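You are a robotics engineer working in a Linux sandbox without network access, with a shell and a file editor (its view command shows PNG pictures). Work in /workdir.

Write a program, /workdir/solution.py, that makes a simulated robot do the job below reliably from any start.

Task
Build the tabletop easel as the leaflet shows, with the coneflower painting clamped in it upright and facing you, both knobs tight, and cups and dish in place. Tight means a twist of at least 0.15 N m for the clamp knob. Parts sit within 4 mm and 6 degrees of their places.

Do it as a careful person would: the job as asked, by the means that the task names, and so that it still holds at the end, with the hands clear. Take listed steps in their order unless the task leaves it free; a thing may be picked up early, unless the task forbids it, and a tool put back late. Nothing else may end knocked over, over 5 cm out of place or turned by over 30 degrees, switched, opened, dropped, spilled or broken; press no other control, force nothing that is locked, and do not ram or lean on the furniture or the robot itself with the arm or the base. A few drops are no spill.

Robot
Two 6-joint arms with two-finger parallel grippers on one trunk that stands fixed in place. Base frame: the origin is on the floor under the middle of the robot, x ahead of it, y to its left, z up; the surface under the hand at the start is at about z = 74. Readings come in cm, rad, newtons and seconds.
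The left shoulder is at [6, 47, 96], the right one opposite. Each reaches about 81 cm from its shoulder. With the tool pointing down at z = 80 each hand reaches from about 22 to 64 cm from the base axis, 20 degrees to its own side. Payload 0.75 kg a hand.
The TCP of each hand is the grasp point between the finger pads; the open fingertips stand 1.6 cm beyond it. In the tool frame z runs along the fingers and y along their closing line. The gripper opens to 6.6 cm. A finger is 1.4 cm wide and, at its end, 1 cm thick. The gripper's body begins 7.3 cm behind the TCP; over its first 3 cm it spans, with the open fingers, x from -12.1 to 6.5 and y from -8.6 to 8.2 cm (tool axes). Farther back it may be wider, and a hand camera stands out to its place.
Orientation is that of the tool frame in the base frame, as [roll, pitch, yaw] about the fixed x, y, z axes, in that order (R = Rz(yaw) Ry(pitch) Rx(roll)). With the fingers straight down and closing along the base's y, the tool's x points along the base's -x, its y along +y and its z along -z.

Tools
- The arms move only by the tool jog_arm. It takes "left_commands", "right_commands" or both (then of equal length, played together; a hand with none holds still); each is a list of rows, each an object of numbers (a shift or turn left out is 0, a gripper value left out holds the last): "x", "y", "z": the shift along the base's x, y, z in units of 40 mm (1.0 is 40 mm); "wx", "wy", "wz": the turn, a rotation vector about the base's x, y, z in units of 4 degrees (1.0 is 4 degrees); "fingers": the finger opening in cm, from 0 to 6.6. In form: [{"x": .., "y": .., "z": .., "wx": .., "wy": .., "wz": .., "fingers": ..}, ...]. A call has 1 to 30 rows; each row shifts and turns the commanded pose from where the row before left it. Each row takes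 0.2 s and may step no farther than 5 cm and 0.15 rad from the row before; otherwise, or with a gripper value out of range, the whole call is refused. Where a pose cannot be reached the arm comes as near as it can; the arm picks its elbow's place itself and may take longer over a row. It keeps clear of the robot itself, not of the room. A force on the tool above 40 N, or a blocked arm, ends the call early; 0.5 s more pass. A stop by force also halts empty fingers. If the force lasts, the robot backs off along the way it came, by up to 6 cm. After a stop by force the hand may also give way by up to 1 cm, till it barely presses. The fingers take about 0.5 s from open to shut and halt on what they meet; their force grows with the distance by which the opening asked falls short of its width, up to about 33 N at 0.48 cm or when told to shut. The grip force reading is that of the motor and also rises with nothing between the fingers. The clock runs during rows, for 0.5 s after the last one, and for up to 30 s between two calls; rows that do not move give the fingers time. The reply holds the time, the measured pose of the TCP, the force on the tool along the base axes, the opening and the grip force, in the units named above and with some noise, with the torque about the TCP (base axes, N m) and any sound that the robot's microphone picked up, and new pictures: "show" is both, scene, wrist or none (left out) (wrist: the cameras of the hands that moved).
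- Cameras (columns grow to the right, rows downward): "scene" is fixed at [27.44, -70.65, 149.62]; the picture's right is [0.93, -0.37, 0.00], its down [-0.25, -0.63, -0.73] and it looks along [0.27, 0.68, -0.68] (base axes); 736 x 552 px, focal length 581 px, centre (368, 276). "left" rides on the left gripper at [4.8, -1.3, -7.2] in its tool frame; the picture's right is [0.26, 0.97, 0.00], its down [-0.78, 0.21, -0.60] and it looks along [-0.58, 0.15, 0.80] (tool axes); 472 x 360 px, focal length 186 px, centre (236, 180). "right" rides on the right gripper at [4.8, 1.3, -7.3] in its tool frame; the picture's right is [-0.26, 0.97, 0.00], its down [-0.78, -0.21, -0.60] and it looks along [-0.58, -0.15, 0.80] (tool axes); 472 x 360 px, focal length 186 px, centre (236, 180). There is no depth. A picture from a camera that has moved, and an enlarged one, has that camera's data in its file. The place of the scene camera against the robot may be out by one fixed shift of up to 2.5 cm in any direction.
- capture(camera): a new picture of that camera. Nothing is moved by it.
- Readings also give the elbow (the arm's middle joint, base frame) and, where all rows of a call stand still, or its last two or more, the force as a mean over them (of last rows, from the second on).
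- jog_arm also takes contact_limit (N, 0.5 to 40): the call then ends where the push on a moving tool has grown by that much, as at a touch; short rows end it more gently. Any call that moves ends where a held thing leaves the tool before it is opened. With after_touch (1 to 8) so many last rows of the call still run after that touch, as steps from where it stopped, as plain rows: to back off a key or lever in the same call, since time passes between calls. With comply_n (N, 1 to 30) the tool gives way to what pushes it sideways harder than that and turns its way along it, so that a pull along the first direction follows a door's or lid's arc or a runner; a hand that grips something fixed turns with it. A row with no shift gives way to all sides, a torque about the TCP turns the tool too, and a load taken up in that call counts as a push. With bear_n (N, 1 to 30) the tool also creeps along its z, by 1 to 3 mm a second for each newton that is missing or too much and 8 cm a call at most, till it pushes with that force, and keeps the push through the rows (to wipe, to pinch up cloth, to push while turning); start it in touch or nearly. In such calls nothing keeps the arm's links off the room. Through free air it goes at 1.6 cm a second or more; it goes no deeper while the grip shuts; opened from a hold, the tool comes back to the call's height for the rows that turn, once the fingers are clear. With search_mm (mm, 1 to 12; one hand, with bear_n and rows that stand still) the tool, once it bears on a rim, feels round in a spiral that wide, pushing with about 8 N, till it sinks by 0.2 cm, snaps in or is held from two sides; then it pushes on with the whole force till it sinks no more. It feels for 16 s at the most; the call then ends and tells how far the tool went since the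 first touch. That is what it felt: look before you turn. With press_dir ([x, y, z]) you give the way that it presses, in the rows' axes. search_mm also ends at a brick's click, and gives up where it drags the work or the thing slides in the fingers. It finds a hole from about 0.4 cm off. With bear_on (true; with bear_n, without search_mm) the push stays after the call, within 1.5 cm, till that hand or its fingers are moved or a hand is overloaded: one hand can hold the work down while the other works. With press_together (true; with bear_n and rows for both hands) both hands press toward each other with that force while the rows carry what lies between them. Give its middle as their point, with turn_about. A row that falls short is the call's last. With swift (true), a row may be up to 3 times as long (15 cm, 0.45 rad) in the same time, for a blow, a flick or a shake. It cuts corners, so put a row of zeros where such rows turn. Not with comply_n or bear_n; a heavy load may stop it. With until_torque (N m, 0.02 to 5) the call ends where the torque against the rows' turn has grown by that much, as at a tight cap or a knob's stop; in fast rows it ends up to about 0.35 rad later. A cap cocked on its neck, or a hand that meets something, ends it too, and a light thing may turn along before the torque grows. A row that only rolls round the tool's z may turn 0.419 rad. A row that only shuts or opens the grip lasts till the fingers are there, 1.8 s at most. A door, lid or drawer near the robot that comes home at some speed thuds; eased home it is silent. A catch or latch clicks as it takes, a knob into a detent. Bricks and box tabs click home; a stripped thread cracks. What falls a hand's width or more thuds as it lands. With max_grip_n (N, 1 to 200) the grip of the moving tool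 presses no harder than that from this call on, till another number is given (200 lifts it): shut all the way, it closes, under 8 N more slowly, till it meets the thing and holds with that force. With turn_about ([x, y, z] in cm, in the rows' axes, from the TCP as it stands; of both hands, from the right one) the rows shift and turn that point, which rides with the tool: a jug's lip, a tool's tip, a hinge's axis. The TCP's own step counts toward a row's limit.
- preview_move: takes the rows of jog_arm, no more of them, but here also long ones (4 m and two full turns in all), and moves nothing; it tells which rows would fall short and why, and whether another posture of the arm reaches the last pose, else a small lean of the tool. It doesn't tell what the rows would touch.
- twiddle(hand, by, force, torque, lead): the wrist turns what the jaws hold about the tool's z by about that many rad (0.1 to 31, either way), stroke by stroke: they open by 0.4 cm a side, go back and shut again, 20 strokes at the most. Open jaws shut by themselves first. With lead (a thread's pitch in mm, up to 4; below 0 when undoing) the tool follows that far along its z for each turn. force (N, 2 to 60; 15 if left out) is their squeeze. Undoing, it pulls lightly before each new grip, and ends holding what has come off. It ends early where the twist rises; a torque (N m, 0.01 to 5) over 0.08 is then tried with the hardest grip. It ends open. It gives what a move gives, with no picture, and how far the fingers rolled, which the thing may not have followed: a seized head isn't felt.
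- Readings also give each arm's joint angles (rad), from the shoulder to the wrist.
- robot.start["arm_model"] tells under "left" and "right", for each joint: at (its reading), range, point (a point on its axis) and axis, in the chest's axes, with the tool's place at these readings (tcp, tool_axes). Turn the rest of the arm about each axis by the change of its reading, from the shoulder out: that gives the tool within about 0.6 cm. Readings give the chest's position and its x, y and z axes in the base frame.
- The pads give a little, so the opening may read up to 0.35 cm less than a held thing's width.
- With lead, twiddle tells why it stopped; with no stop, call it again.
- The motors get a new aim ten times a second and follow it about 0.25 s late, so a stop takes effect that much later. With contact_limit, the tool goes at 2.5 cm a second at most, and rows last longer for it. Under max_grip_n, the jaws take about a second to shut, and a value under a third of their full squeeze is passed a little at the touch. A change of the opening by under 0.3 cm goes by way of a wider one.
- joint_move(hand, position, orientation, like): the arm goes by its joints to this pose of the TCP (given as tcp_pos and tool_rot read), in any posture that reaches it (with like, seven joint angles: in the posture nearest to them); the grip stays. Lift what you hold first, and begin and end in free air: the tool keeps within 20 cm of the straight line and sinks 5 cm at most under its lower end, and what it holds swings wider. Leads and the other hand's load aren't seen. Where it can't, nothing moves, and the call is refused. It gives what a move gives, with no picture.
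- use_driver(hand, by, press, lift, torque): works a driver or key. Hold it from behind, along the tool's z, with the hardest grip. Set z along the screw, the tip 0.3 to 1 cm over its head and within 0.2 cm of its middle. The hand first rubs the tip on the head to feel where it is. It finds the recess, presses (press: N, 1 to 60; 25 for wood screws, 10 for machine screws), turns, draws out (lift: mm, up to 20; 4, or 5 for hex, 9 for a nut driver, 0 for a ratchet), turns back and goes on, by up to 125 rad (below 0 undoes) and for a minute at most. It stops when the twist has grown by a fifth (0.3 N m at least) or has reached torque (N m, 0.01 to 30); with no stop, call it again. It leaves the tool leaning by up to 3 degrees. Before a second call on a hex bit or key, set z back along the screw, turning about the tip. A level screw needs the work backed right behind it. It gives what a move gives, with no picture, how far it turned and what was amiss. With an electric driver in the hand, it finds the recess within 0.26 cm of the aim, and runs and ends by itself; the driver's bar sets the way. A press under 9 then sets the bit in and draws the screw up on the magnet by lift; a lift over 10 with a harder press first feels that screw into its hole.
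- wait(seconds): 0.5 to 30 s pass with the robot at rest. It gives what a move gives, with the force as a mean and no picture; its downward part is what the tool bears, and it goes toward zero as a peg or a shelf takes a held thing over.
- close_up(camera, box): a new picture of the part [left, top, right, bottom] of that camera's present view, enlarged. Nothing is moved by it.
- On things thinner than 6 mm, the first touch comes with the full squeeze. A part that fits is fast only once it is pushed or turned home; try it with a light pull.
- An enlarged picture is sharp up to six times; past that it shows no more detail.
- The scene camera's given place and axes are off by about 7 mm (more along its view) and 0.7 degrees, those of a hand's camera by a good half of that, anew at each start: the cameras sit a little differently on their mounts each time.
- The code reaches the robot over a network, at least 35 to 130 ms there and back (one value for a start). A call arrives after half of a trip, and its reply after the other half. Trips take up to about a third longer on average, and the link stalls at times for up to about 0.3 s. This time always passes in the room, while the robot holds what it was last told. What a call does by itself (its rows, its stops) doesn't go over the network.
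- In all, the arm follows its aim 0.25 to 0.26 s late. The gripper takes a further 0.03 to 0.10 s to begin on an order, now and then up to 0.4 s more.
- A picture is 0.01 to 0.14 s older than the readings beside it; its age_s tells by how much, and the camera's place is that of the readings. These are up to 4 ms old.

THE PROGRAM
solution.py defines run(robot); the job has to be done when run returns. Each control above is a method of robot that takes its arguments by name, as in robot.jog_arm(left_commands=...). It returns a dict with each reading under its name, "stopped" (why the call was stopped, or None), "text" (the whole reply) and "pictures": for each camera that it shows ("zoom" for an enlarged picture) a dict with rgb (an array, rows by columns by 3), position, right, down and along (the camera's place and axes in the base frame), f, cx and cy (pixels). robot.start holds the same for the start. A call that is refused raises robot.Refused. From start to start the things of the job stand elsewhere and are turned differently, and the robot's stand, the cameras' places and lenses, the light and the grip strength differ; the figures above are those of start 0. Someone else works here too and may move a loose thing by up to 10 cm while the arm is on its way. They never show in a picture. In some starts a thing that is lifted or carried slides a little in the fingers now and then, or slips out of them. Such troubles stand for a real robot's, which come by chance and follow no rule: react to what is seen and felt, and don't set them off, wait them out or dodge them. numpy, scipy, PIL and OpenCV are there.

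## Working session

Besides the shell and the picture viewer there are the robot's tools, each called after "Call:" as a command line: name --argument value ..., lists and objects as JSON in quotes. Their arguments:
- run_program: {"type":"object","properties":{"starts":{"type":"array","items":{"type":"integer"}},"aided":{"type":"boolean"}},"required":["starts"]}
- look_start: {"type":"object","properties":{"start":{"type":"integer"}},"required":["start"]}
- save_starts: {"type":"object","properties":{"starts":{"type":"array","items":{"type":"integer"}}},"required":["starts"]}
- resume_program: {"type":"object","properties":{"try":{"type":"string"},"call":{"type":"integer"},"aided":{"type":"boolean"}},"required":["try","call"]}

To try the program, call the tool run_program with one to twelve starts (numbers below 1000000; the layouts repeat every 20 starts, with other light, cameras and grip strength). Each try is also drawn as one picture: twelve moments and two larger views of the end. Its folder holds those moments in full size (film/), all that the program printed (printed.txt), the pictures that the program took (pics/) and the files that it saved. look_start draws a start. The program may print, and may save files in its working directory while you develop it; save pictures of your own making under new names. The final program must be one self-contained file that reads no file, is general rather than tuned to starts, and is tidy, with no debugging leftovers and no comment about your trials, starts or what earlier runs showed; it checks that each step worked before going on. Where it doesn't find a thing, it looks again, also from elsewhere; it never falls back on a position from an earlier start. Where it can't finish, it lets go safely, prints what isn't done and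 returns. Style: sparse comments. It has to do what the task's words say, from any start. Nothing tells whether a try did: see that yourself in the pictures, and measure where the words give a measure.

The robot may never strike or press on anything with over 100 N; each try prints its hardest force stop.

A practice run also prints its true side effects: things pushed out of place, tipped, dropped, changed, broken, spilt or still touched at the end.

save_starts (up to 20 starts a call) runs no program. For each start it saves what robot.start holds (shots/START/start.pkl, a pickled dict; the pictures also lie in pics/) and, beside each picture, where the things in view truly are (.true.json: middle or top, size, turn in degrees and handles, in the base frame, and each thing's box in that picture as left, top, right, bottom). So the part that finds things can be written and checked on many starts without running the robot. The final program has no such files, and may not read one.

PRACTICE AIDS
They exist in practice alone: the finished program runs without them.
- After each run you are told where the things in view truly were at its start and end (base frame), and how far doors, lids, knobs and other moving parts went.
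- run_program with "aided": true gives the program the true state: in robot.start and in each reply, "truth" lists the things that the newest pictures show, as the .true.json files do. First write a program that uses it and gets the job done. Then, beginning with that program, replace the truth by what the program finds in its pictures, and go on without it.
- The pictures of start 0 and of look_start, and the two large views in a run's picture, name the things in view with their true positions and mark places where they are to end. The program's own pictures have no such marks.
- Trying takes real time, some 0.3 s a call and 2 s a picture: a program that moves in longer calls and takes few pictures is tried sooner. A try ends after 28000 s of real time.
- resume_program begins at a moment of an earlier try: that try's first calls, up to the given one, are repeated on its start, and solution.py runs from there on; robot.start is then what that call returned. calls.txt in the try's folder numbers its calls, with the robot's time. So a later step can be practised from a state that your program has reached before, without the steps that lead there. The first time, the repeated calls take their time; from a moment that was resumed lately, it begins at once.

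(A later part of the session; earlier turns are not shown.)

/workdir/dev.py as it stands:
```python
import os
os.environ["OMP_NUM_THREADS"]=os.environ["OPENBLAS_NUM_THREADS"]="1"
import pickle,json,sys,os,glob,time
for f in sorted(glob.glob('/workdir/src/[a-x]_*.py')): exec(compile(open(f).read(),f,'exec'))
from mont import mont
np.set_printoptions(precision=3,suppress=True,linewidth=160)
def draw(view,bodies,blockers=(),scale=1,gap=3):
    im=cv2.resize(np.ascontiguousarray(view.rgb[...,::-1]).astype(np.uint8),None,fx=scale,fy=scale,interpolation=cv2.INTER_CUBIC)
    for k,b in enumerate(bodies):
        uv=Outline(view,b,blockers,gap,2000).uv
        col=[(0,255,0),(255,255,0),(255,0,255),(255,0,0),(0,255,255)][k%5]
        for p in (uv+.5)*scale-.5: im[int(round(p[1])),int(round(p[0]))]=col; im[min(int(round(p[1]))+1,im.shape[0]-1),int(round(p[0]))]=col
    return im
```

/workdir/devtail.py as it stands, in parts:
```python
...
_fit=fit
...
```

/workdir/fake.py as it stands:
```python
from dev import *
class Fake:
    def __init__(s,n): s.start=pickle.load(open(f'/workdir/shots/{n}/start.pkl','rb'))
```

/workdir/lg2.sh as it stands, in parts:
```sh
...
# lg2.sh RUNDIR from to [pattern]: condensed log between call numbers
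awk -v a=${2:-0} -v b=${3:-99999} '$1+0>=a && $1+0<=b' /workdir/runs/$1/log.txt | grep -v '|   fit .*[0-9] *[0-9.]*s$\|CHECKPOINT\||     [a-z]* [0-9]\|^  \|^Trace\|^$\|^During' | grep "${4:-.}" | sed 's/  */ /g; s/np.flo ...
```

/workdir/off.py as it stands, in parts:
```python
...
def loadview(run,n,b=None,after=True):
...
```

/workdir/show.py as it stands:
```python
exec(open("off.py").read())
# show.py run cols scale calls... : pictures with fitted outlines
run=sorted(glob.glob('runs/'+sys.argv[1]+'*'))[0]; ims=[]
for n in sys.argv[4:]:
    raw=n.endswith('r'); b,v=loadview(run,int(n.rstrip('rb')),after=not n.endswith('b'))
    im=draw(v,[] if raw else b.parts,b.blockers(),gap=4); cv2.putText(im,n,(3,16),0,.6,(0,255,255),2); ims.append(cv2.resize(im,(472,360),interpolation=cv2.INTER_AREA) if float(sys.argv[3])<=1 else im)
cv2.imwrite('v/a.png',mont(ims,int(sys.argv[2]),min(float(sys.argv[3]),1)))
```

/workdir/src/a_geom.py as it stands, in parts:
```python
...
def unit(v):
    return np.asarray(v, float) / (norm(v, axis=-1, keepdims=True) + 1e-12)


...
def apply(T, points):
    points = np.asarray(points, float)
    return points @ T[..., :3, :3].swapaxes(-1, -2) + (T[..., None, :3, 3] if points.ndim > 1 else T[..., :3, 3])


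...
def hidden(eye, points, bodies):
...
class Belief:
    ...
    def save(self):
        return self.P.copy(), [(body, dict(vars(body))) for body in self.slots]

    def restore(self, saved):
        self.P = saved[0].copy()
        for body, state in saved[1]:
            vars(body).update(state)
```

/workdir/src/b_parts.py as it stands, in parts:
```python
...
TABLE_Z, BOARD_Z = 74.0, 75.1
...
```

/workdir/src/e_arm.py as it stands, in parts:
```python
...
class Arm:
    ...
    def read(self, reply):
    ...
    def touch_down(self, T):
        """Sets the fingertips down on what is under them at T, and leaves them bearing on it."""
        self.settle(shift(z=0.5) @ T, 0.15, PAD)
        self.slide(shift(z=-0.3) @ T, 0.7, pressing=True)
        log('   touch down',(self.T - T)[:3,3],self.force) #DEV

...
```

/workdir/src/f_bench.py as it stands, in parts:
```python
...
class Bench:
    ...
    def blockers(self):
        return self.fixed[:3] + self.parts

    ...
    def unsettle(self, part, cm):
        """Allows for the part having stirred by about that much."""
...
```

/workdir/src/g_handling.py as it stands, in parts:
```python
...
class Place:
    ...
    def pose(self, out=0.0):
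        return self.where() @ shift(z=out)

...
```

View /workdir/v/b.png

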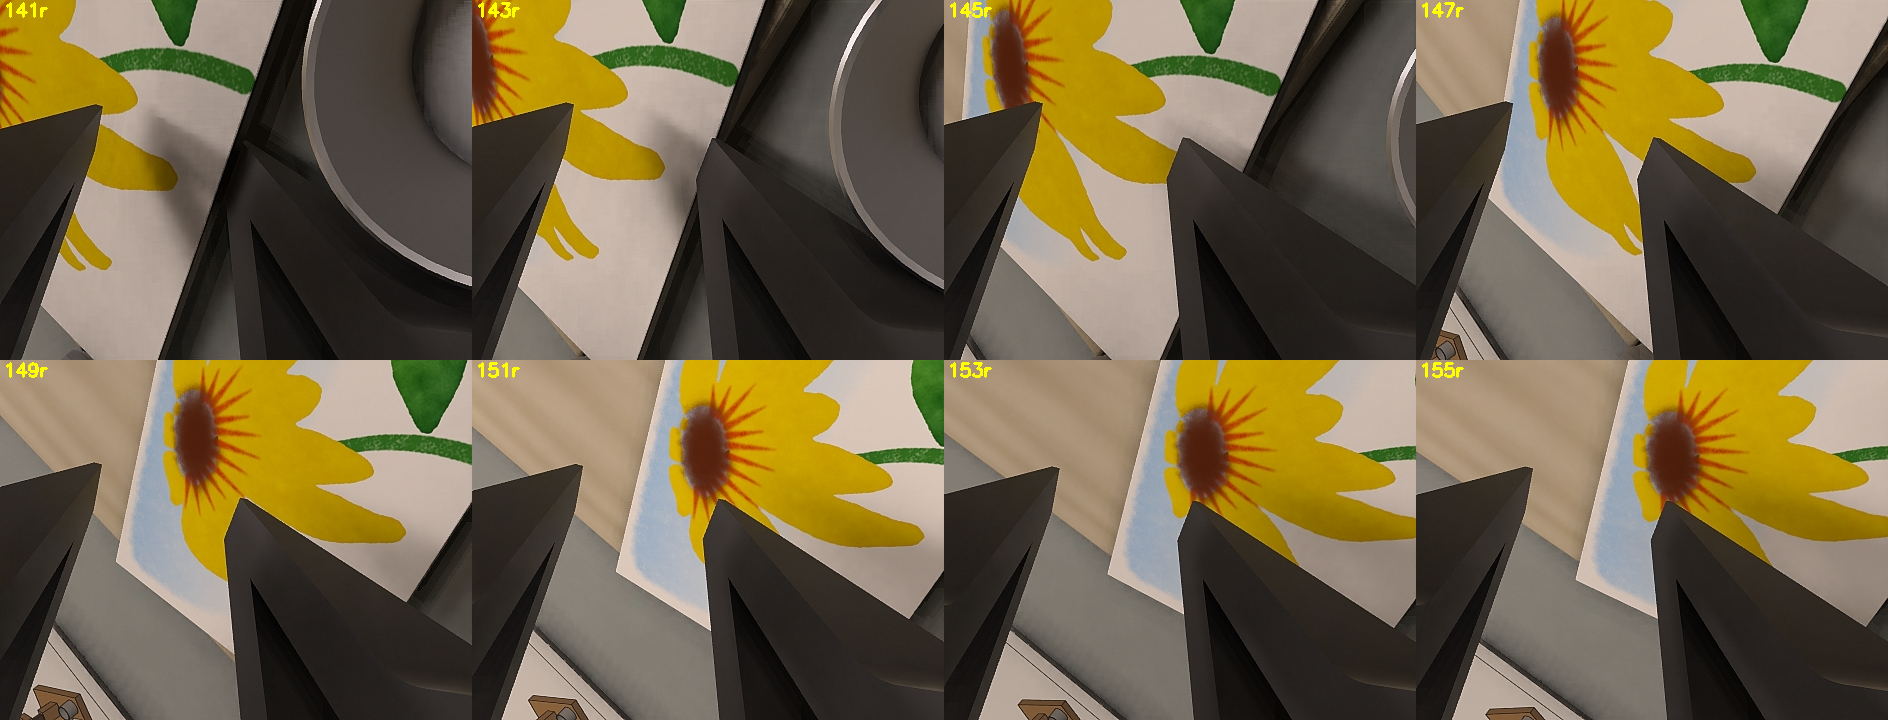

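View /workdir/v/c.png

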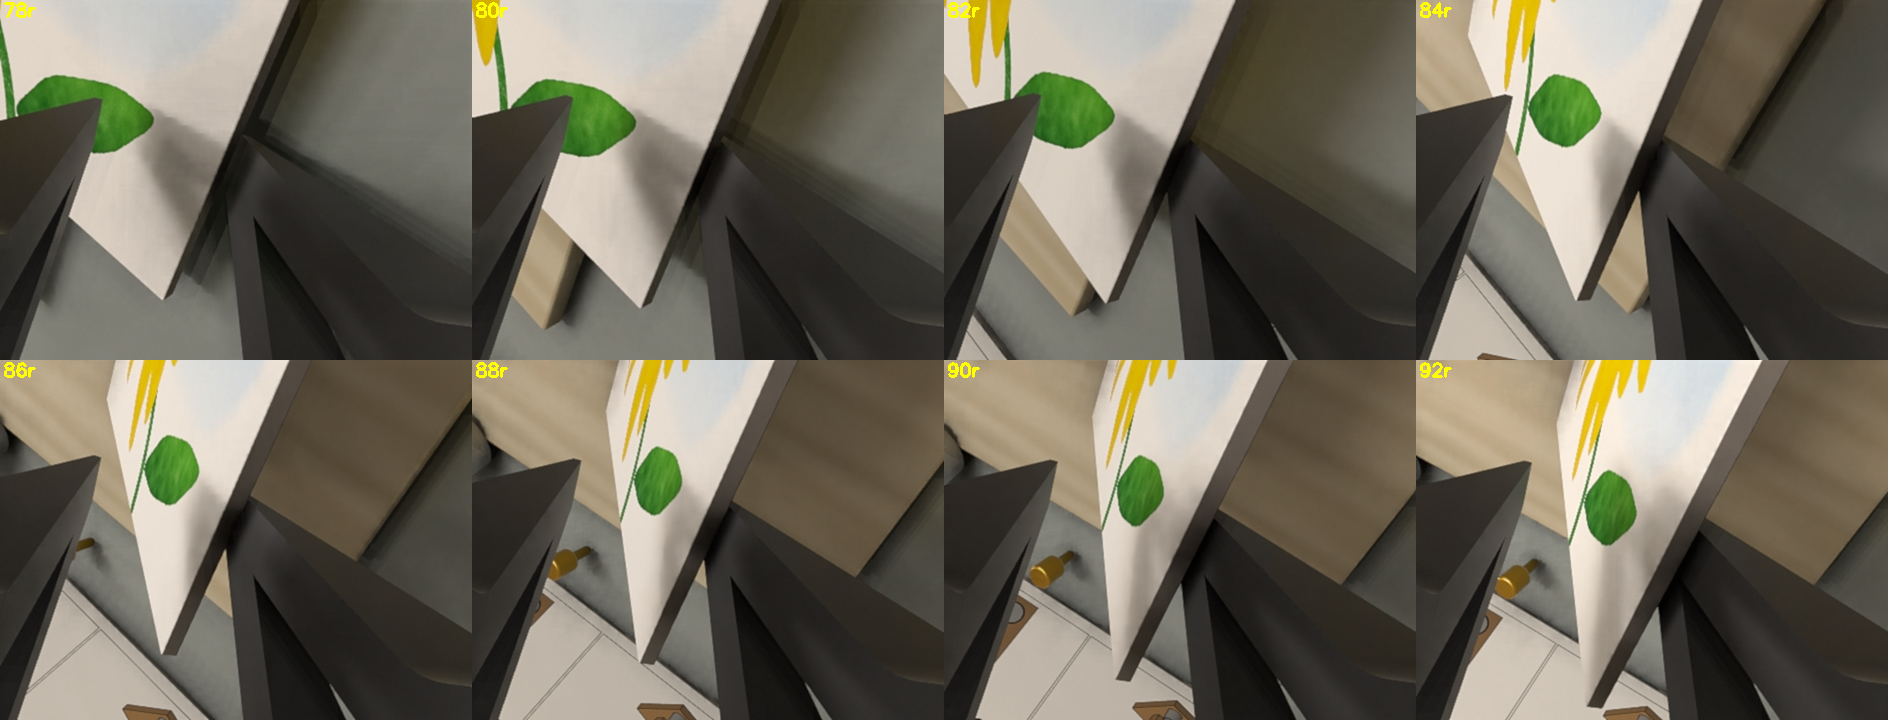

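View /workdir/v/a.png

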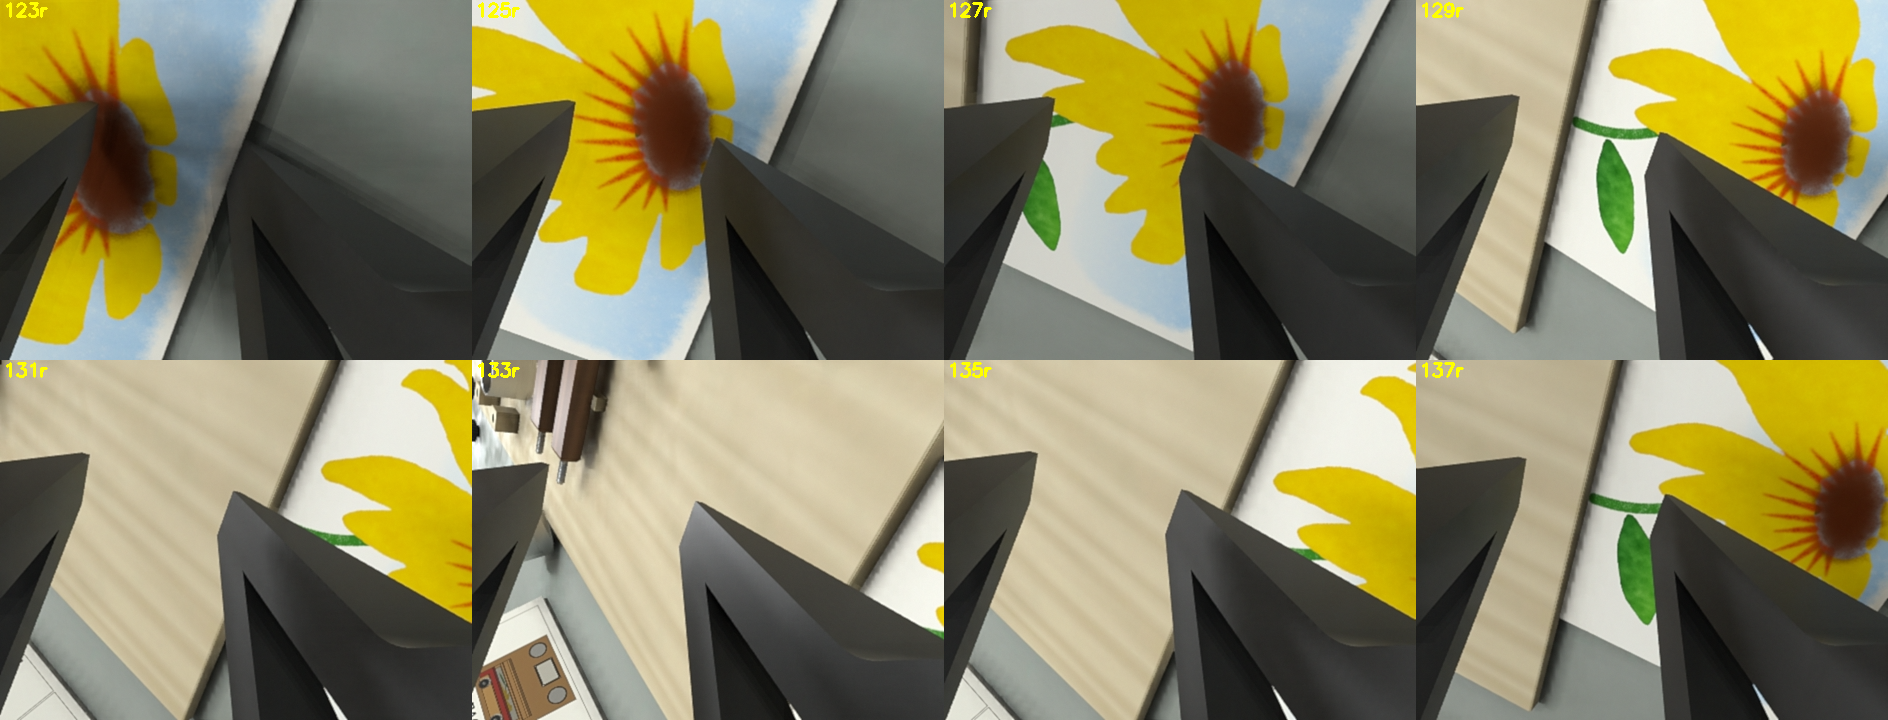

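```bash
cd /workdir; cat off.py; cat > t33.py <<'E'
exec(open("off.py").read())
def log(*a): pass
import re
for run in sys.argv[1:]:
    lines=open('runs/'+run+'/log.txt').read().split('\n'); k=0
    for l in lines:
        if 'touch down' in l: k=0; td=l.split('down')[1]
        if '| gap' in re.sub(' +',' ',l) : print('     ->',l.split('|')[1])
        if 'peep' in l:
            k+=1
            if k>2: continue
            n=int(l.split()[0]); b,v=loadview('runs/'+run,n,after=False); p=b.kit[3]; arm=b.arms[0]; T0=p.T.copy(); best=None; s0=b.belief.save()
            tip=apply(arm.T,(0,-np.sign(arm.T[2,1])*arm.gap/2,1.6)); ahead=unit(arm.T[:3,2]*(1,1,0))
            for d in (0,.5,1,1.5):
                b.belief.restore(s0); p.local=pose(d*ahead)@T0; p.level=k==1; b.unsettle(p,.3); r=_fit(b.belief,[v],[p],b.blockers(),0)
                if best is None or r[0]>best[0]: best=r[0],r[1],p.T.copy(),arm.T.copy()
            T,A=best[2:]; tip=apply(A,(0,-np.sign(A[2,1])*arm.gap/2,1.6)); loc=apply(inv(T),tip); up=np.sign(T[2,0])
            print(run,n,k,'share %.2f n%d'%best[:2],'pushed %.2f'%((T-T0)[:3,3]@ahead),'past %.2f'%np.min((8,5.5)-np.abs(loc[1:]-(0,5.5))),'below underside %.2f'%(-loc[0]*up-.2),'tipz %.2f'%(tip[2]-TABLE_Z),'gap',arm.gap,td if k==1 else '')
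E
python t33.py 025_start{1,21,14,17,38}
```

```text
exec(open("dev.py").read()); exec(open("fake.py").read().split("\n",1)[1])
OFFLINE=True
exec(open('/workdir/devtail.py').read())
def loadview(run,n,b=None,after=True):
    d=pickle.load(open(f'{run}/d/{n}.pkl','rb'))
    if b is None: b=Bench(Fake(int(run.split('start')[-1])%20))
    st=d['state']
    if after and os.path.exists(f'{run}/d/{n}.after'):
        a=pickle.load(open(f'{run}/d/{n}.after','rb'))
        a['P']=st['P']; st=a
    _load(b,st)
    p=dict(d['meta'],rgb=cv2.imread(f'{run}/d/{n}.png')[...,::-1].copy())
    arm={'left':b.arms[0],'right':b.arms[1]}.get(d['cam'])
    v=View(p,arm.camera if arm else b.camera,arm.fingers+arm.other.bodies if arm else b.arms[0].bodies+b.arms[1].bodies+[b.trunk])
    v.cam=d['cam']; v.truth=d['truth']
    return b,v
def calls(run): return sorted(int(f.split('/')[-1][:-4]) for f in glob.glob(run+'/d/*.pkl'))
TN={'easel base':'base','easel upright':'upright','easel ledge':'ledge','stop peg':'peg','water cup':'cup','coneflower painting':'painting','top clamp':'clamp','head rail':'rail','porcelain dish':'dish','clamp knob':'knob','tabletop easel leaflet':'leaflet'}
025_start1 141 1 share 0.98 n124 pushed 0.76 past 0.30 below underside 0.33 tipz 0.77 gap 2.76  [ 0.19  0.03 -0.06] [-9.6 -0.2  6. ]
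025_start1 143 2 share 0.96 n112 pushed 1.53 past 0.09 below underside -0.48 tipz 1.59 gap 2.76 
     ->     gap 0.00 for 0.40
025_start1 222 1 share 0.95 n136 pushed 0.32 past 0.43 below underside 0.47 tipz 0.64 gap 2.79  [ 0.   -0.02 -0.06] [-14.6  -0.1   8.6]
025_start1 224 2 share 0.97 n141 pushed 1.53 past 0.02 below underside -0.32 tipz 1.49 gap 2.79 
     ->     gap 0.01 for 0.40
025_start1 301 1 share 0.97 n128 pushed 0.78 past 0.18 below underside 0.18 tipz 0.92 gap 2.8  [ 0.01  0.05 -0.06] [-14.8   0.7  10.5]
025_start1 303 2 share 0.95 n132 pushed 1.34 past 0.15 below underside 0.10 tipz 1.39 gap 2.8 
     ->     gap 0.00 for 0.40
025_start1 364 1 share 0.99 n127 pushed 0.73 past 0.27 below underside 0.27 tipz 0.82 gap 2.8  [ 0.02 -0.04 -0.08] [-6.  -0.3  9.7]
025_start1 366 2 share 0.98 n137 pushed 1.67 past -0.03 below underside -0.33 tipz 1.32 gap 2.8 
     ->     gap 0.01 for 0.40
025_start1 405 1 share 0.99 n123 pushed 0.65 past 0.32 below underside 0.31 tipz 0.79 gap 2.79  [ 0.21 -0.01  0.02] [-8.  -0.1  4.1]
025_start1 407 2 share 0.97 n125 pushed 1.51 past 0.01 below underside -0.72 tipz 1.73 gap 2.8 
     ->     gap 0.03 for 0.40
025_start1 486 1 share 0.97 n129 pushed 0.82 past 0.37 below underside 0.37 tipz 0.72 gap 2.78  [ 0.17 -0.02 -0.05] [-16.7   0.3   9.4]
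025_start1 488 2 share 0.95 n126 pushed 1.51 past 0.01 below underside -0.48 tipz 1.56 gap 2.78 
     ->     gap 0.01 for 0.40
025_start21 125 1 share 0.89 n113 pushed 0.79 past 0.31 below underside 0.34 tipz 0.74 gap 2.78  [ 0.03  0.01 -0.05] [-17.    0.9  11.6]
025_start21 127 2 share 0.98 n117 pushed 1.61 past -0.05 below underside -0.30 tipz 1.40 gap 2.78 
     ->     gap 0.00 for 0.40
025_start21 185 1 share 0.95 n121 pushed 0.80 past 0.37 below underside 0.38 tipz 0.70 gap 2.77  [ 0.15  0.01 -0.04] [-15.9  -0.8   9.3]
025_start21 187 2 share 0.94 n123 pushed 1.47 past 0.04 below underside -0.47 tipz 1.54 gap 2.77 
     ->     gap 0.01 for 0.40
025_start21 247 1 share 0.96 n113 pushed 0.01 past 0.38 below underside 0.37 tipz 0.70 gap 2.73  [ 0.07  0.01 -0.03] [-12.6   1.1   9.4]
025_start21 249 2 share 0.98 n136 pushed 1.47 past -0.02 below underside -0.44 tipz 1.46 gap 2.78 
     ->     gap 0.01 for 0.40
025_start21 285 1 share 0.95 n131 pushed 0.03 past 0.16 below underside 0.39 tipz 0.68 gap 2.8  [ 0.03  0.   -0.02] [-11.6   0.9   7.6]
025_start21 287 2 share 0.93 n125 pushed 1.47 past 0.02 below underside -0.52 tipz 1.56 gap 2.8 
     ->     gap 0.00 for 0.40
025_start21 344 1 share 0.97 n105 pushed 0.25 past 0.39 below underside 0.40 tipz 0.67 gap 2.76  [ 0.21  0.01 -0.04] [-15.3  -0.4   8.4]
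025_start21 346 2 share 0.98 n136 pushed 1.58 past -0.06 below underside -0.49 tipz 1.45 gap 2.77 
     ->     gap 0.00 for 0.40
025_start14 78 1 share 0.93 n113 pushed 0.03 past 0.20 below underside 0.38 tipz 0.71 gap 2.78  [-0.11 -0.05 -0.07] [-14.3  -3.8  10. ]
025_start14 80 2 share 0.96 n107 pushed 1.30 past 0.28 below underside 0.07 tipz 1.93 gap 2.81 
     ->     gap 0.32 for 0.40
025_start14 119 1 share 0.96 n103 pushed 0.60 past 0.41 below underside 0.41 tipz 0.69 gap 2.81  [ 0.13  0.06 -0.02] [-10.9   0.7   9.3]
025_start14 121 2 share 0.93 n107 pushed 1.32 past 0.24 below underside -0.02 tipz 1.97 gap 2.79 
     ->     gap 0.30 for 0.40
025_start17 91 1 share 0.93 n107 pushed 0.46 past 0.38 below underside 0.40 tipz 0.72 gap 2.7  [ 0.04  0.03 -0.05] [-13.5   0.1  19.1]
025_start17 93 2 share 0.94 n107 pushed 1.51 past 0.07 below underside -0.12 tipz 2.09 gap 2.76 
     ->     gap 0.31 for 0.40
     ->     gap 0.86 for 0.40
     ->     gap 0.85 for 0.40
     ->     gap 0.39 for 0.40
025_start17 245 1 share 0.91 n115 pushed 0.23 past 0.34 below underside 0.35 tipz 0.75 gap 2.82  [0.17 0.04 0.11] [-14.3  -3.9   4.3]
025_start17 247 2 share 0.94 n119 pushed 1.58 past -0.08 below underside -0.33 tipz 1.70 gap 2.82 
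     ->     gap 0.00 for 0.40
025_start38 89 1 share 0.92 n135 pushed 0.18 past 0.37 below underside 0.39 tipz 0.73 gap 2.81  [ 0.06  0.02 -0.01] [-10.2  -3.8   7.6]
025_start38 91 2 share 0.87 n127 pushed 1.60 past 0.14 below underside -0.02 tipz 2.00 gap 2.81 
     ->     gap 0.01 for 0.40
025_start38 130 1 share 0.96 n122 pushed 0.12 past 0.38 below underside 0.36 tipz 0.75 gap 2.77  [0.07 0.06 0.03] [-10.8  -3.7   5.2]
025_start38 132 2 share 0.78 n97 pushed 0.38 past 1.10 below underside 0.69 tipz 2.06 gap 2.77 
     ->     gap 0.35 for 0.40
     ->     gap 0.47 for 0.40
```

```bash
cd /workdir; python t33.py 025_start{19,39,8,28} | cut -c1-150; grep -n "^12[0-5] \|^119 " runs/025_start19/moves.txt | cut -c1-260
```

```text
025_start19 85 1 share 0.98 n58 pushed 0.56 past 0.00 below underside -0.28 tipz 0.23 gap 2.87  [ 0.06 -0.   -0.12] [-6.2 -3.2  5.7]
025_start19 87 2 share 1.00 n58 pushed 0.58 past 1.46 below underside -2.74 tipz 2.74 gap 2.79 
     ->     gap 0.02 for 0.40
025_start19 123 1 share 0.98 n57 pushed 0.06 past 0.03 below underside -0.19 tipz 0.12 gap 2.83  [ 0.1  -0.   -0.13] [-7.3 -3.2  7.4]
025_start19 125 2 share 1.00 n54 pushed 0.00 past 1.43 below underside -2.80 tipz 2.75 gap 2.76 
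     ->     gap 0.00 for 0.40
025_start19 160 1 share 0.98 n56 pushed 0.02 past 0.04 below underside -0.18 tipz 0.11 gap 2.85  [ 0.09 -0.05 -0.14] [-8.2 -3.8  9.7]
025_start19 162 2 share 1.00 n51 pushed 0.01 past 1.33 below underside -2.75 tipz 2.69 gap 2.81 
     ->     gap 0.00 for 0.40
025_start19 195 1 share 0.98 n57 pushed 0.01 past 0.01 below underside -0.18 tipz 0.11 gap 2.92  [ 0.   -0.03 -0.11] [-4.9 -0.5 11. ]
025_start19 197 2 share 1.00 n49 pushed -0.01 past 1.52 below underside -2.61 tipz 2.55 gap 2.8 
     ->     gap 0.00 for 0.40
025_start19 232 1 share 0.98 n58 pushed 0.05 past 0.03 below underside -0.21 tipz 0.13 gap 2.87  [-0.01  0.01 -0.11] [-1.2 -0.3  8.8]
025_start19 234 2 share 1.00 n50 pushed 0.00 past 1.39 below underside -2.67 tipz 2.61 gap 2.78 
     ->     gap 0.02 for 0.40
025_start39 94 1 share 1.00 n51 pushed 0.34 past 0.05 below underside -0.22 tipz 0.26 gap 2.8  [ 0.    0.02 -0.01] [-8.4 -2.1 10.8]
025_start39 96 2 share 1.00 n51 pushed 0.30 past 1.39 below underside -2.71 tipz 2.72 gap 2.78 
     ->     gap 0.01 for 0.40
025_start39 137 1 share 0.99 n59 pushed 0.04 past 0.04 below underside -0.20 tipz 0.24 gap 2.86  [0.13 0.06 0.  ] [-1.8 -0.2 10.8]
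025_start39 139 2 share 1.00 n55 pushed 0.01 past 1.34 below underside -2.75 tipz 2.78 gap 2.79 
     ->     gap 0.00 for 0.40
025_start39 176 1 share 0.99 n59 pushed 0.02 past 0.03 below underside -0.21 tipz 0.24 gap 2.83  [-0.11 -0.01 -0.04] [-14.1  -4.7  12.5]
025_start39 178 2 share 1.00 n52 pushed 0.02 past 1.50 below underside -2.59 tipz 2.61 gap 2.76 
     ->     gap 0.01 for 0.40
025_start39 219 1 share 1.00 n51 pushed 0.03 past 0.05 below underside -0.23 tipz 0.27 gap 2.83  [ 0.15 -0.01 -0.02] [-3.9 -0.9 11. ]
025_start39 221 2 share 1.00 n57 pushed 0.02 past 1.33 below underside -2.81 tipz 2.85 gap 2.78 
     ->     gap 0.00 for 0.40
025_start39 261 1 share 1.00 n50 pushed 0.04 past 0.05 below underside -0.22 tipz 0.25 gap 2.82  [ 0.04  0.   -0.  ] [-6.5 -2.2  9.6]
025_start39 263 2 share 1.00 n52 pushed 0.03 past 1.42 below underside -2.60 tipz 2.62 gap 2.78 
     ->     gap 0.00 for 0.40
025_start8 185 1 share 0.99 n66 pushed 0.13 past 0.04 below underside -0.18 tipz 0.14 gap 2.91  [ 0.01 -0.05 -0.08] [-4.8 -1.7  9.9]
025_start8 187 2 share 0.81 n63 pushed 0.03 past 2.04 below underside -4.89 tipz 3.90 gap 2.87 
     ->     gap 0.00 for 0.40
025_start8 228 1 share 0.99 n65 pushed -0.01 past 0.04 below underside -0.13 tipz 0.16 gap 2.82  [-0.02 -0.02 -0.08] [-9.6 -0.7  8.4]
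025_start8 230 2 share 1.00 n56 pushed -0.02 past 1.64 below underside -3.86 tipz 3.92 gap 2.77 
     ->     gap 0.00 for 0.40
025_start8 269 1 share 0.99 n68 pushed 0.04 past 0.02 below underside -0.16 tipz 0.16 gap 2.89  [ 0.13  0.01 -0.08] [-7.7 -2.9  8.8]
025_start8 271 2 share 1.00 n55 pushed -0.00 past 1.54 below underside -3.99 tipz 4.01 gap 2.79 
     ->     gap 0.00 for 0.40
025_start8 308 1 share 0.99 n66 pushed 0.02 past 0.02 below underside -0.15 tipz 0.18 gap 2.89  [ 0.03  0.07 -0.08] [-0.9  1.  10.9]
025_start8 310 2 share 1.00 n56 pushed -0.00 past 1.51 below underside -3.99 tipz 4.03 gap 2.78 
     ->     gap 0.02 for 0.40
025_start28 162 1 share 0.99 n65 pushed 0.05 past 0.03 below underside -0.15 tipz 0.14 gap 2.88  [ 0.01  0.04 -0.1 ] [1.9 0.9 6.5]
025_start28 164 2 share 0.98 n58 pushed -0.01 past 1.30 below underside -4.64 tipz 4.14 gap 2.85 
     ->     gap 0.00 for 0.40
025_start28 204 1 share 0.99 n64 pushed 0.00 past 0.02 below underside -0.15 tipz 0.15 gap 2.85  [-0.03  0.01 -0.1 ] [-1.2  0.3  9.3]
025_start28 206 2 share 1.00 n51 pushed 0.03 past 1.48 below underside -3.97 tipz 4.04 gap 2.76 
     ->     gap 0.00 for 0.40
025_start28 242 1 share 0.99 n66 pushed 0.01 past -0.01 below underside -0.14 tipz 0.13 gap 2.88  [-0.03 -0.08 -0.12] [ 2.7  1.6 11.7]
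025_start28 244 2 share 1.00 n55 pushed -0.03 past 1.75 below underside -3.88 tipz 3.88 gap 2.8 
     ->     gap 0.00 for 0.40
025_start28 280 1 share 0.99 n65 pushed 0.02 past 0.03 below underside -0.14 tipz 0.13 gap 2.86  [ 0.02 -0.03 -0.11] [-1.8 -2.  10.3]
025_start28 282 2 share 0.98 n54 pushed 0.02 past 1.49 below underside -4.12 tipz 4.12 gap 2.79 
     ->     gap 0.00 for 0.40
67:119 jog_arm ('l', [0.41, 0.63, 1.7, -0.18, 0.91, 0.6], [0.41, 0.6, 1.7, -0.18, 0.91, 0.61], [11.1, 4.7, -5.3], 2.75) 
68:120 jog_arm ('l', [0.41, 0.63, 1.7, -0.18, 0.92, 0.6], [0.41, 0.6, 1.68, -0.19, 0.92, 0.61], [1.7, 1.2, -5.2], 2.75) 
69:121 jog_arm ('l', [0.41, 0.64, 1.7, -0.19, 0.9, 0.61], [0.41, 0.64, 1.68, -0.19, 0.89, 0.61], [-7.3, -3.2, 7.4], 2.7) 
70:122 jog_arm ('l', [0.4, 0.63, 1.72, -0.19, 0.88, 0.59], [0.38, 0.6, 1.73, -0.2, 0.88, 0.58], [9.1, 7.7, -5.7], 2.83) 
71:124 jog_arm ('l', [0.39, 0.58, 1.72, -0.22, 0.96, 0.6], [0.39, 0.55, 1.7, -0.22, 0.97, 0.6], [-1.3, -1.2, -6.9], 2.76) 
```

```bash
cd /workdir; for a in "21 56" "8 66" "28 56" "18 57" "38 66" "19 64" "17 72"; do set -- $a; echo "== $1"; awk -v n=$2 '$1>=n-2 && $1<=n' runs/025_start$1/moves.txt | cut -c1-230; done; echo; awk '$1>=52 && $1<=57' runs/025_start1/moves.txt | cut -c1-200;  awk '$1>=66 && $1<=70' runs/025_start39/moves.txt | cut -c1-300; awk '$1>=294' runs/025_start18/moves.txt | cut -c1-400
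```

```text
== 21
54 jog_arm ('l', [-0.67, 1.11, 0.78, 0.59, 0.96, -1.22], [-0.67, 1.07, 0.77, 0.59, 0.96, -1.22], [13.7, -10.4, -4.1], 0.0) 
55 jog_arm ('l', [-0.67, 1.12, 0.78, 0.6, 0.95, -1.23], [-0.67, 1.11, 0.78, 0.6, 0.94, -1.23], [-15.6, 12.4, 9.2], 0.0) 
56 jog_arm ('l', [-0.66, 1.12, 0.78, 0.6, 0.95, -1.23], [-0.67, 1.11, 0.78, 0.6, 0.94, -1.23], [6.6, -5.1, -0.6], 5.58) 
== 8
64 jog_arm ('l', [-0.21, 0.54, 1.83, 0.04, 0.77, 0.11], [-0.21, 0.53, 1.83, 0.04, 0.77, 0.1], [0.4, 0.0, 1.9], 0.0) 
65 jog_arm ('l', [-0.21, 0.55, 1.84, 0.04, 0.76, 0.1], [-0.21, 0.55, 1.83, 0.04, 0.75, 0.1], [-2.5, 0.8, 10.8], 0.0) 
66 jog_arm ('l', [-0.2, 0.55, 1.83, 0.04, 0.75, 0.09], [-0.21, 0.55, 1.83, 0.04, 0.75, 0.1], [1.5, 0.1, 0.0], 3.13) 
== 28
54 jog_arm ('l', [-0.34, 0.53, 1.85, 0.04, 0.76, -0.0], [-0.34, 0.52, 1.85, 0.03, 0.76, 0.0], [1.7, -1.0, 3.6], 0.0) 
55 jog_arm ('l', [-0.34, 0.54, 1.85, 0.04, 0.74, -0.0], [-0.34, 0.54, 1.85, 0.03, 0.74, 0.0], [-0.4, -0.9, 13.1], 0.0) 
56 jog_arm ('l', [-0.33, 0.54, 1.85, 0.04, 0.74, 0.0], [-0.34, 0.54, 1.85, 0.03, 0.74, 0.0], [-0.9, 1.4, 1.4], 4.14) 
== 18
55 jog_arm ('l', [-0.06, 0.58, 1.76, 0.08, 0.82, 0.1], [-0.06, 0.55, 1.76, 0.08, 0.82, 0.08], [11.6, -1.6, -5.5], 0.0) 
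56 jog_arm ('l', [-0.06, 0.59, 1.76, 0.08, 0.8, 0.08], [-0.07, 0.59, 1.76, 0.08, 0.79, 0.08], [-6.4, 0.7, 14.4], 0.0) 
57 jog_arm ('l', [-0.07, 0.58, 1.76, 0.07, 0.8, 0.08], [-0.07, 0.59, 1.76, 0.08, 0.79, 0.08], [0.3, 0.5, -1.0], 0.93) 
== 38
64 jog_arm ('l', [0.26, 0.71, 1.54, 0.08, 0.89, 0.44], [0.25, 0.67, 1.53, 0.08, 0.89, 0.44], [0.3, 0.7, -6.0], 0.02) 
65 jog_arm ('l', [0.26, 0.72, 1.55, 0.09, 0.89, 0.44], [0.25, 0.71, 1.55, 0.08, 0.88, 0.43], [1.2, 1.0, 13.4], 0.02) 
66 jog_arm ('l', [0.26, 0.71, 1.55, 0.08, 0.88, 0.43], [0.25, 0.71, 1.55, 0.08, 0.88, 0.43], [-2.2, -0.4, 0.6], 2.17) 
== 19
62 jog_arm ('l', [0.41, 0.65, 1.65, 0.06, 0.83, 0.4], [0.41, 0.65, 1.65, 0.05, 0.83, 0.4], [2.9, 0.7, 3.4], 0.0) 
63 jog_arm ('l', [0.41, 0.67, 1.65, 0.05, 0.82, 0.4], [0.41, 0.66, 1.63, 0.05, 0.81, 0.4], [-14.1, -6.1, 11.2], 0.0) 
64 jog_arm ('l', [0.41, 0.67, 1.64, 0.06, 0.82, 0.4], [0.41, 0.66, 1.63, 0.05, 0.81, 0.4], [2.1, 1.5, -1.4], 2.69) 
== 17
70 jog_arm ('l', [0.45, 0.43, 2.43, -1.62, 0.65, 1.16], [0.45, 0.41, 2.42, -1.63, 0.66, 1.17], [-1.5, -2.4, -6.0], 2.8) 
71 jog_arm ('l', [0.46, 0.46, 2.43, -1.65, 0.66, 1.18], [0.45, 0.47, 2.42, -1.67, 0.66, 1.21], [-12.0, 1.4, 20.9], 2.76) 
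72 jog_arm ('l', [0.44, 0.45, 2.44, -1.68, 0.65, 1.16], [0.39, 0.47, 2.39, -1.7, 0.64, 1.17], [-2.5, 2.0, 5.3], 2.78) 

52 jog_arm ('l', [-0.67, 1.11, 0.78, 0.58, 0.96, -1.22], [-0.67, 1.1, 0.78, 0.59, 0.95, -1.22], [-2.8, 1.8, 3.0], 0.02) 
53 jog_arm ('l', [-0.67, 1.12, 0.78, 0.59, 0.95, -1.23], [-0.67, 1.11, 0.78, 0.59, 0.94, -1.23], [-3.1, 1.9, 6.4], 0.02) 
54 jog_arm ('l', [-0.68, 1.12, 0.78, 0.59, 0.95, -1.22], [-0.67, 1.11, 0.78, 0.59, 0.94, -1.23], [-13.4, 10.9, 7.7], 6.22) 
55 jog_arm ('l', [-0.68, 1.12, 0.77, 0.59, 0.95, -1.22], [-0.67, 1.11, 0.78, 0.59, 0.94, -1.23], [-8.0, 3.2, 7.6], 5.25) 
56 jog_arm ('l', [-0.71, 0.96, 0.95, 0.6, 0.98, -1.26], [-0.73, 0.91, 0.94, 0.6, 0.98, -1.26], [17.8, -14.6, -6.5], 5.22) 
66 jog_arm ('l', [0.02, -0.14, 1.29, 0.01, 0.74, 0.01], [-0.0, -0.61, 0.89, -0.0, 0.59, -0.0], [6.0, 0.9, 3.6], 2.57) 
67 jog_arm ('l', [0.22, -0.56, 0.95, -0.3, 0.61, 0.13], [-0.0, -0.61, 0.89, -0.0, 0.59, -0.0], [0.4, -0.6, -5.7], 2.57) 
68 jog_arm ('l', [0.25, -0.56, 0.95, -0.35, 0.62, 0.15], [-0.0, -0.61, 0.89, 0.0, 0.59, -0.0], [1.2, -0.5, -9.2], 2.57) 
69 jog_arm ('l', [0.3, -0.56, 0.95, -0.43, 0.63, 0.18], [-0.0, -0.61, 0.89, 0.0, 0.59, -0.0], [0.4, 0.0, 1.2], 2.57) 
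70 jog_arm ('l', [-0.08, -0.61, 0.92, 0.1, 0.6, -0.04], [-0.0, -0.61, 0.89, 0.0, 0.59, -0.0], [0.2, 0.6, -9.6], 2.57) 
294 jog_arm ('l', [-0.0, 0.54, 1.86, 0.09, 0.75, 0.27], [-0.01, 0.54, 1.86, 0.09, 0.74, 0.27], [-1.3, 0.4, 0.6], 1.55) 
295 jog_arm ('l', [-0.01, 0.54, 1.86, 0.09, 0.75, 0.27], [-0.01, 0.54, 1.85, 0.09, 0.75, 0.27], [-0.8, 0.9, 1.5], 2.58) 
296 jog_arm ('r', [-0.01, -1.01, 2.15, 0.0, 1.31, -0.02], [-0.0, -1.01, 2.15, -0.0, 1.3, -0.0], [0.2, -0.6, 0.3], 6.59) 
297 jog_arm ('l', [-0.02, -0.08, 1.31, 0.07, 0.65, 0.09], [0.0, -0.61, 0.89, -0.0, 0.59, -0.0], [0.8, 0.6, -5.7], 2.58) 
298 jog_arm ('l', [-0.25, -0.54, 0.92, 0.37, 0.6, -0.14], [0.0, -0.61, 0.89, -0.0, 0.59, -0.0], [1.3, -0.8, -8.1], 2.58) 
299 jog_arm ('l', [-0.31, -0.54, 0.92, 0.45, 0.61, -0.18], [0.0, -0.61, 0.89, -0.0, 0.6, 0.0], [1.1, 0.0, -6.8], 2.58) 
300 jog_arm ('l', [-0.34, -0.55, 0.92, 0.5, 0.62, -0.2], [0.0, -0.61, 0.89, -0.0, 0.59, 0.0], [1.5, -0.4, 2.7], 2.58) 
301 jog_arm ('l', [0.1, -0.6, 0.91, -0.13, 0.61, 0.04], [0.0, -0.61, 0.89, -0.0, 0.59, 0.0], [-0.4, -0.7, -4.5], 2.58) 
```

```bash
cd /workdir; awk '$1+0>=163 && $1+0<=222' runs/025_start38/log.txt | grep -v '|     paint' | sed 's/  */ /g' | cut -c1-130 | grep -v many | head -50
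```

```text
163 288| fit [163] painting 0.52 n260 moved 0.20 0.8 0.19s
163 288| fit [163] painting 0.53 n260 moved 0.10 0.2 0.16s
163 288| fit [163, 162] painting 0.70 n316 moved 0.66 5.3 0.18s
163 288| fit [163, 162] painting 0.46 n367 moved 0.23 0.7 0.19s
163 288| fit [163, 162] painting 0.55 n358 moved 0.94 0.1 0.20s
163 288| fit [163, 162] painting 0.84 n288 moved 0.58 0.3 0.21s
163 288| TRIAL 3 at [ 3.36 32.11 0.18] up [-1. -0.01 -0. ]
166 293| fit [166] painting 0.93 n260 moved 1.48 7.5 0.20s
166 293| PLAN painting [('9.1', 'l', 'tuple'), ('inf', 'l', 'NoneType'), ('inf', 'r', 'NoneType')]
166 293| hold left [0. 4.5 0.8] z [ 0. -0.5 0.87] under [1.13]
169 300| fit [169] painting 0.91 n219 moved 0.08 0.4 0.12s
171 303| fit [171] painting 0.90 n222 moved 0.05 0.1 0.15s
175 310| gap 0.47 for 0.40
177 313| fit [177] painting 0.78 n135 moved 0.53 4.0 0.19s
177 313| RESULT overlap 0.07 gap 0.3
180 318| fit [180] painting 0.86 n142 moved 0.09 2.5 0.18s
187 328| fit [187] painting 0.85 n130 moved 0.35 3.0 0.18s
187 328| deepened to 0.74 0.28
187 328| PLAN painting [('5.6', 'l', 'tuple'), ('inf', 'l', 'NoneType')]
187 328| hold left [-0.15 5.14 0.18] z [-0. -0.35 0.94] y [1. 0.01 0.01] q [ 0.13 0.31 1.8 -0.36 1.17 -1.15]
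187 328| to [0. 7.2 5.5] z [ 0. -0.87 -0.5 ] y [1. 0. 0.]
188 337| fit [] painting 0.00 n0 moved 0.00 0.0 REJECT 0.00s
190 337| fit [189, 190] painting 0.86 n96 moved 0.42 0.6 0.20s
190 337| fit [189, 190] painting 0.62 n115 moved 0.30 6.3 0.18s
190 337| fit [189, 190] painting 0.79 n96 moved 1.79 13.3 0.15s
190 337| fit [189, 190] painting 0.45 n136 moved 0.58 1.6 0.28s
190 337| fit [189, 190] painting 0.56 n102 moved 1.77 10.3 0.17s
190 337| fit [189, 190] painting 0.33 n135 moved 2.61 18.6 0.18s
190 337| fit [189, 190] painting 0.35 n95 moved 0.67 3.1 0.15s
190 337| fit [189, 190] painting 0.92 n93 moved 1.71 14.0 0.16s
190 337| fit [189, 190] painting 0.46 n105 moved 0.30 3.3 0.15s
190 337| fit [189, 190] painting 0.45 n59 moved 1.41 4.2 0.15s
190 337| fit [189, 190] painting 0.32 n136 moved 3.85 20.6 0.16s
190 337| rehold 0.80 0.58 0.72 0.39 0.54 0.27 0.31 0.91 0.35 0.34 0.24
192 344| fit [192] painting 0.29 n132 moved 0.00 0.0 REJECT 0.19s
192 344| MISHAP the painting is not where it was
203 357| fit [197, 198, 199, 200, 201, 202, 203] base 0.00 n0 moved 0.00 0.0 REJECT 0.03s
203 357| fit [197, 198, 199, 200, 201, 202, 203] upright 0.69 n162 moved 0.03 1.4 0.27s
203 357| fit [197, 198, 199, 200, 201, 202, 203] upright 0.00 n0 moved 0.00 0.0 REJECT 0.02s
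203 357| fit [197, 198, 199, 200, 201, 202, 203] clamp 0.92 n533 moved 0.01 0.1 0.18s
203 357| fit [197, 198, 199, 200, 201, 202, 203] ledge 0.95 n520 moved 0.00 0.0 0.11s
203 357| fit [197, 198, 199, 200, 201, 202, 203] rail 0.94 n600 moved 0.00 0.0 0.10s
203 357| fit [197, 198, 199, 200, 201, 202, 203] dish 0.88 n198 moved 0.03 0.3 0.08s
203 357| fit [197, 198, 199, 200, 201, 202, 203] cup 0.00 n0 moved 0.00 0.0 REJECT 0.01s
203 357| fit [197, 198, 199, 200, 201, 202, 203] cup 0.00 n0 moved 0.00 0.0 REJECT 0.01s
203 357| fit [197, 198, 199, 200, 201, 202, 203] knob 0.92 n143 moved 0.00 0.5 0.07s
203 357| fit [197, 198, 199, 200, 201, 202, 203] knob 0.00 n0 moved 0.00 0.0 REJECT 0.01s
203 357| fit [197, 198, 199, 200, 201, 202, 203] peg 0.89 n163 moved 0.00 0.8 0.06s
203 357| fit [197, 198, 199, 200, 201, 202, 203] peg 0.00 n0 moved 0.00 0.0 REJECT 0.01s
203 357| TRIAL 4 at [-17.64 38.02 31.14] up [-0.01 0.95 -0.33]
```

```bash
cd /workdir; python show.py 025_start38 3 1 187 189 190 192 192r 219; awk '$1>=187 && $1<=193' runs/025_start38/moves.txt | cut -c1-300
```

```text
188 jog_arm ('l', [-0.58, 0.51, 1.65, -1.28, 1.0, 1.72], [-0.58, 0.5, 1.64, -1.29, 1.0, 1.72], [-3.7, 3.2, 1.3], 0.28) 
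191 jog_arm ('r', [0.65, 0.58, 1.06, 0.63, 1.33, 2.13], [0.65, 0.57, 1.04, 0.63, 1.34, 2.13], [-13.2, -10.6, -3.5], 1.96) 
193 jog_arm ('l', [-0.58, 0.51, 1.65, -1.28, 1.0, 1.72], [-0.58, 0.5, 1.64, -1.29, 1.0, 1.72], [-2.6, 2.7, 1.1], 0.28) 
```

View /workdir/v/a.png

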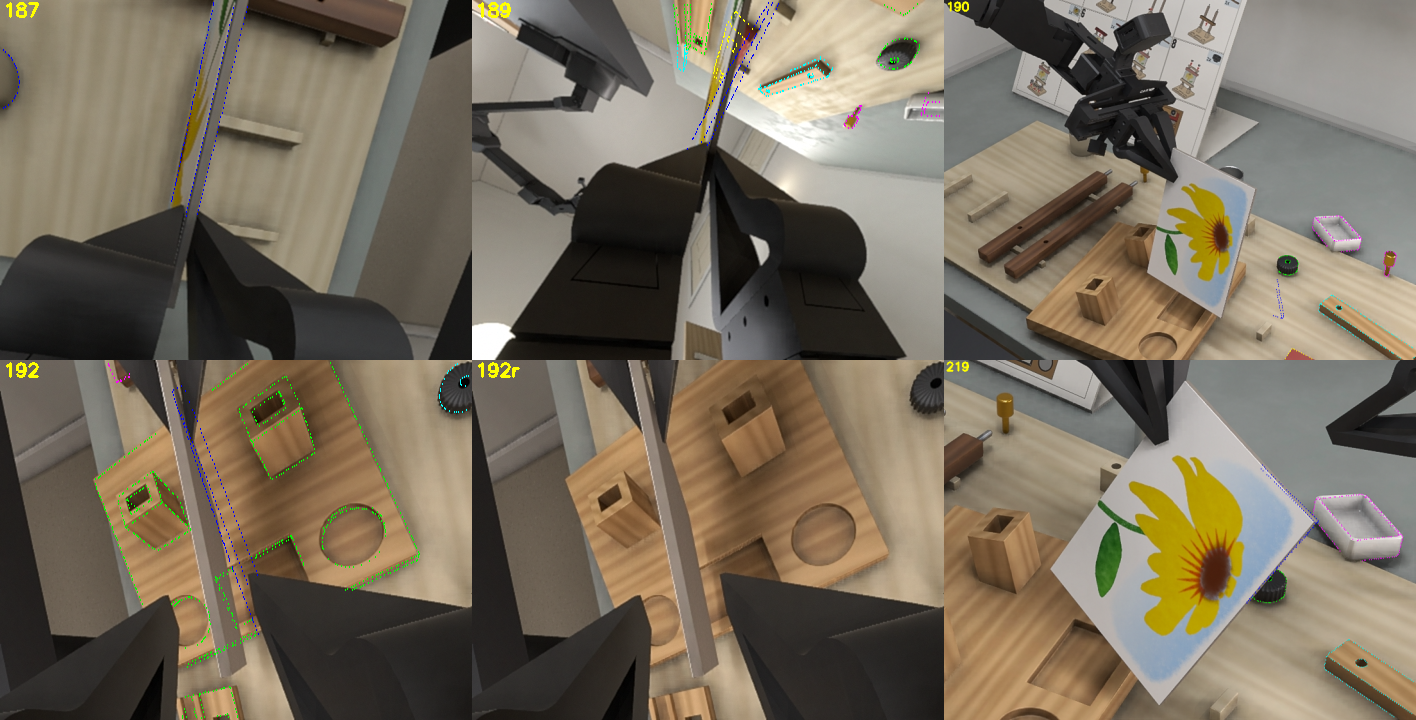

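```bash
cd /workdir; cat > t34.py <<'E'
exec(open("off.py").read())
for n in (190,219,197,160):
    b,v=loadview('runs/025_start38',n); eye=v.camera.T[:3,3]; P=np.vstack([b.kit[3].corners,b.base.corners])
    print(n,v.cam,eye,[a.q for a in b.arms],[(x.name,round(hidden(eye,P,[x]).mean(),2)) for x in v.screens+b.blockers() if hidden(eye,P,[x]).any()])
E
python t34.py; python show.py 025_start38 2 1 1 5 6 7
```

```text
190 scene [-14.75 -36.93 140.06] [array([-0.58,  0.51,  1.65, -1.28,  1.  ,  1.72]), array([-0.03, -1.01,  2.16,  0.02,  1.3 , -0.03])] [('finger', np.float64(0.06)), ('trunk', np.float64(0.94)), ('base', np.float64(0.09)), ('painting', np.float64(0.09)), ('cup', np.float64(0.06))]
219 scene [-14.75 -36.98 140.05] [array([-0.73,  0.83,  0.8 , -0.68,  1.36,  0.95]), array([0.43, 0.45, 1.46, 0.94, 1.26, 1.65])] [('trunk', np.float64(0.94)), ('base', np.float64(0.09)), ('painting', np.float64(0.12)), ('cup', np.float64(0.06))]
197 scene [-14.75 -36.95 140.07] [array([-0.02, -1.01,  2.15,  0.01,  1.3 , -0.02]), array([ 0.01, -1.01,  2.15, -0.01,  1.3 ,  0.01])] [('trunk', np.float64(1.0)), ('base', np.float64(0.09)), ('painting', np.float64(0.03)), ('cup', np.float64(0.06))]
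160 scene [-14.76 -36.93 140.06] [array([ 0.01, -1.  ,  2.14, -0.01,  1.3 ,  0.02]), array([-0.03, -1.01,  2.16,  0.02,  1.3 , -0.03])] [('trunk', np.float64(1.0)), ('rests', np.float64(0.06)), ('base', np.float64(0.09)), ('cup', np.float64(0.06))]Traceback (most recent call last):
  File "/workdir/show.py", line 5, in <module>
    raw=n.endswith('r'); b,v=loadview(run,int(n.rstrip('rb')),after=not n.endswith('b'))
                             ~~~~~~~~^^^^^^^^^^^^^^^^^^^^^^^^^^^^^^^^^^^^^^^^^^^^^^^^^^^
  File "<string>", line 5, in loadview
FileNotFoundError: [Errno 2] No such file or directory: 'runs/025_start38/d/1.pkl'
```

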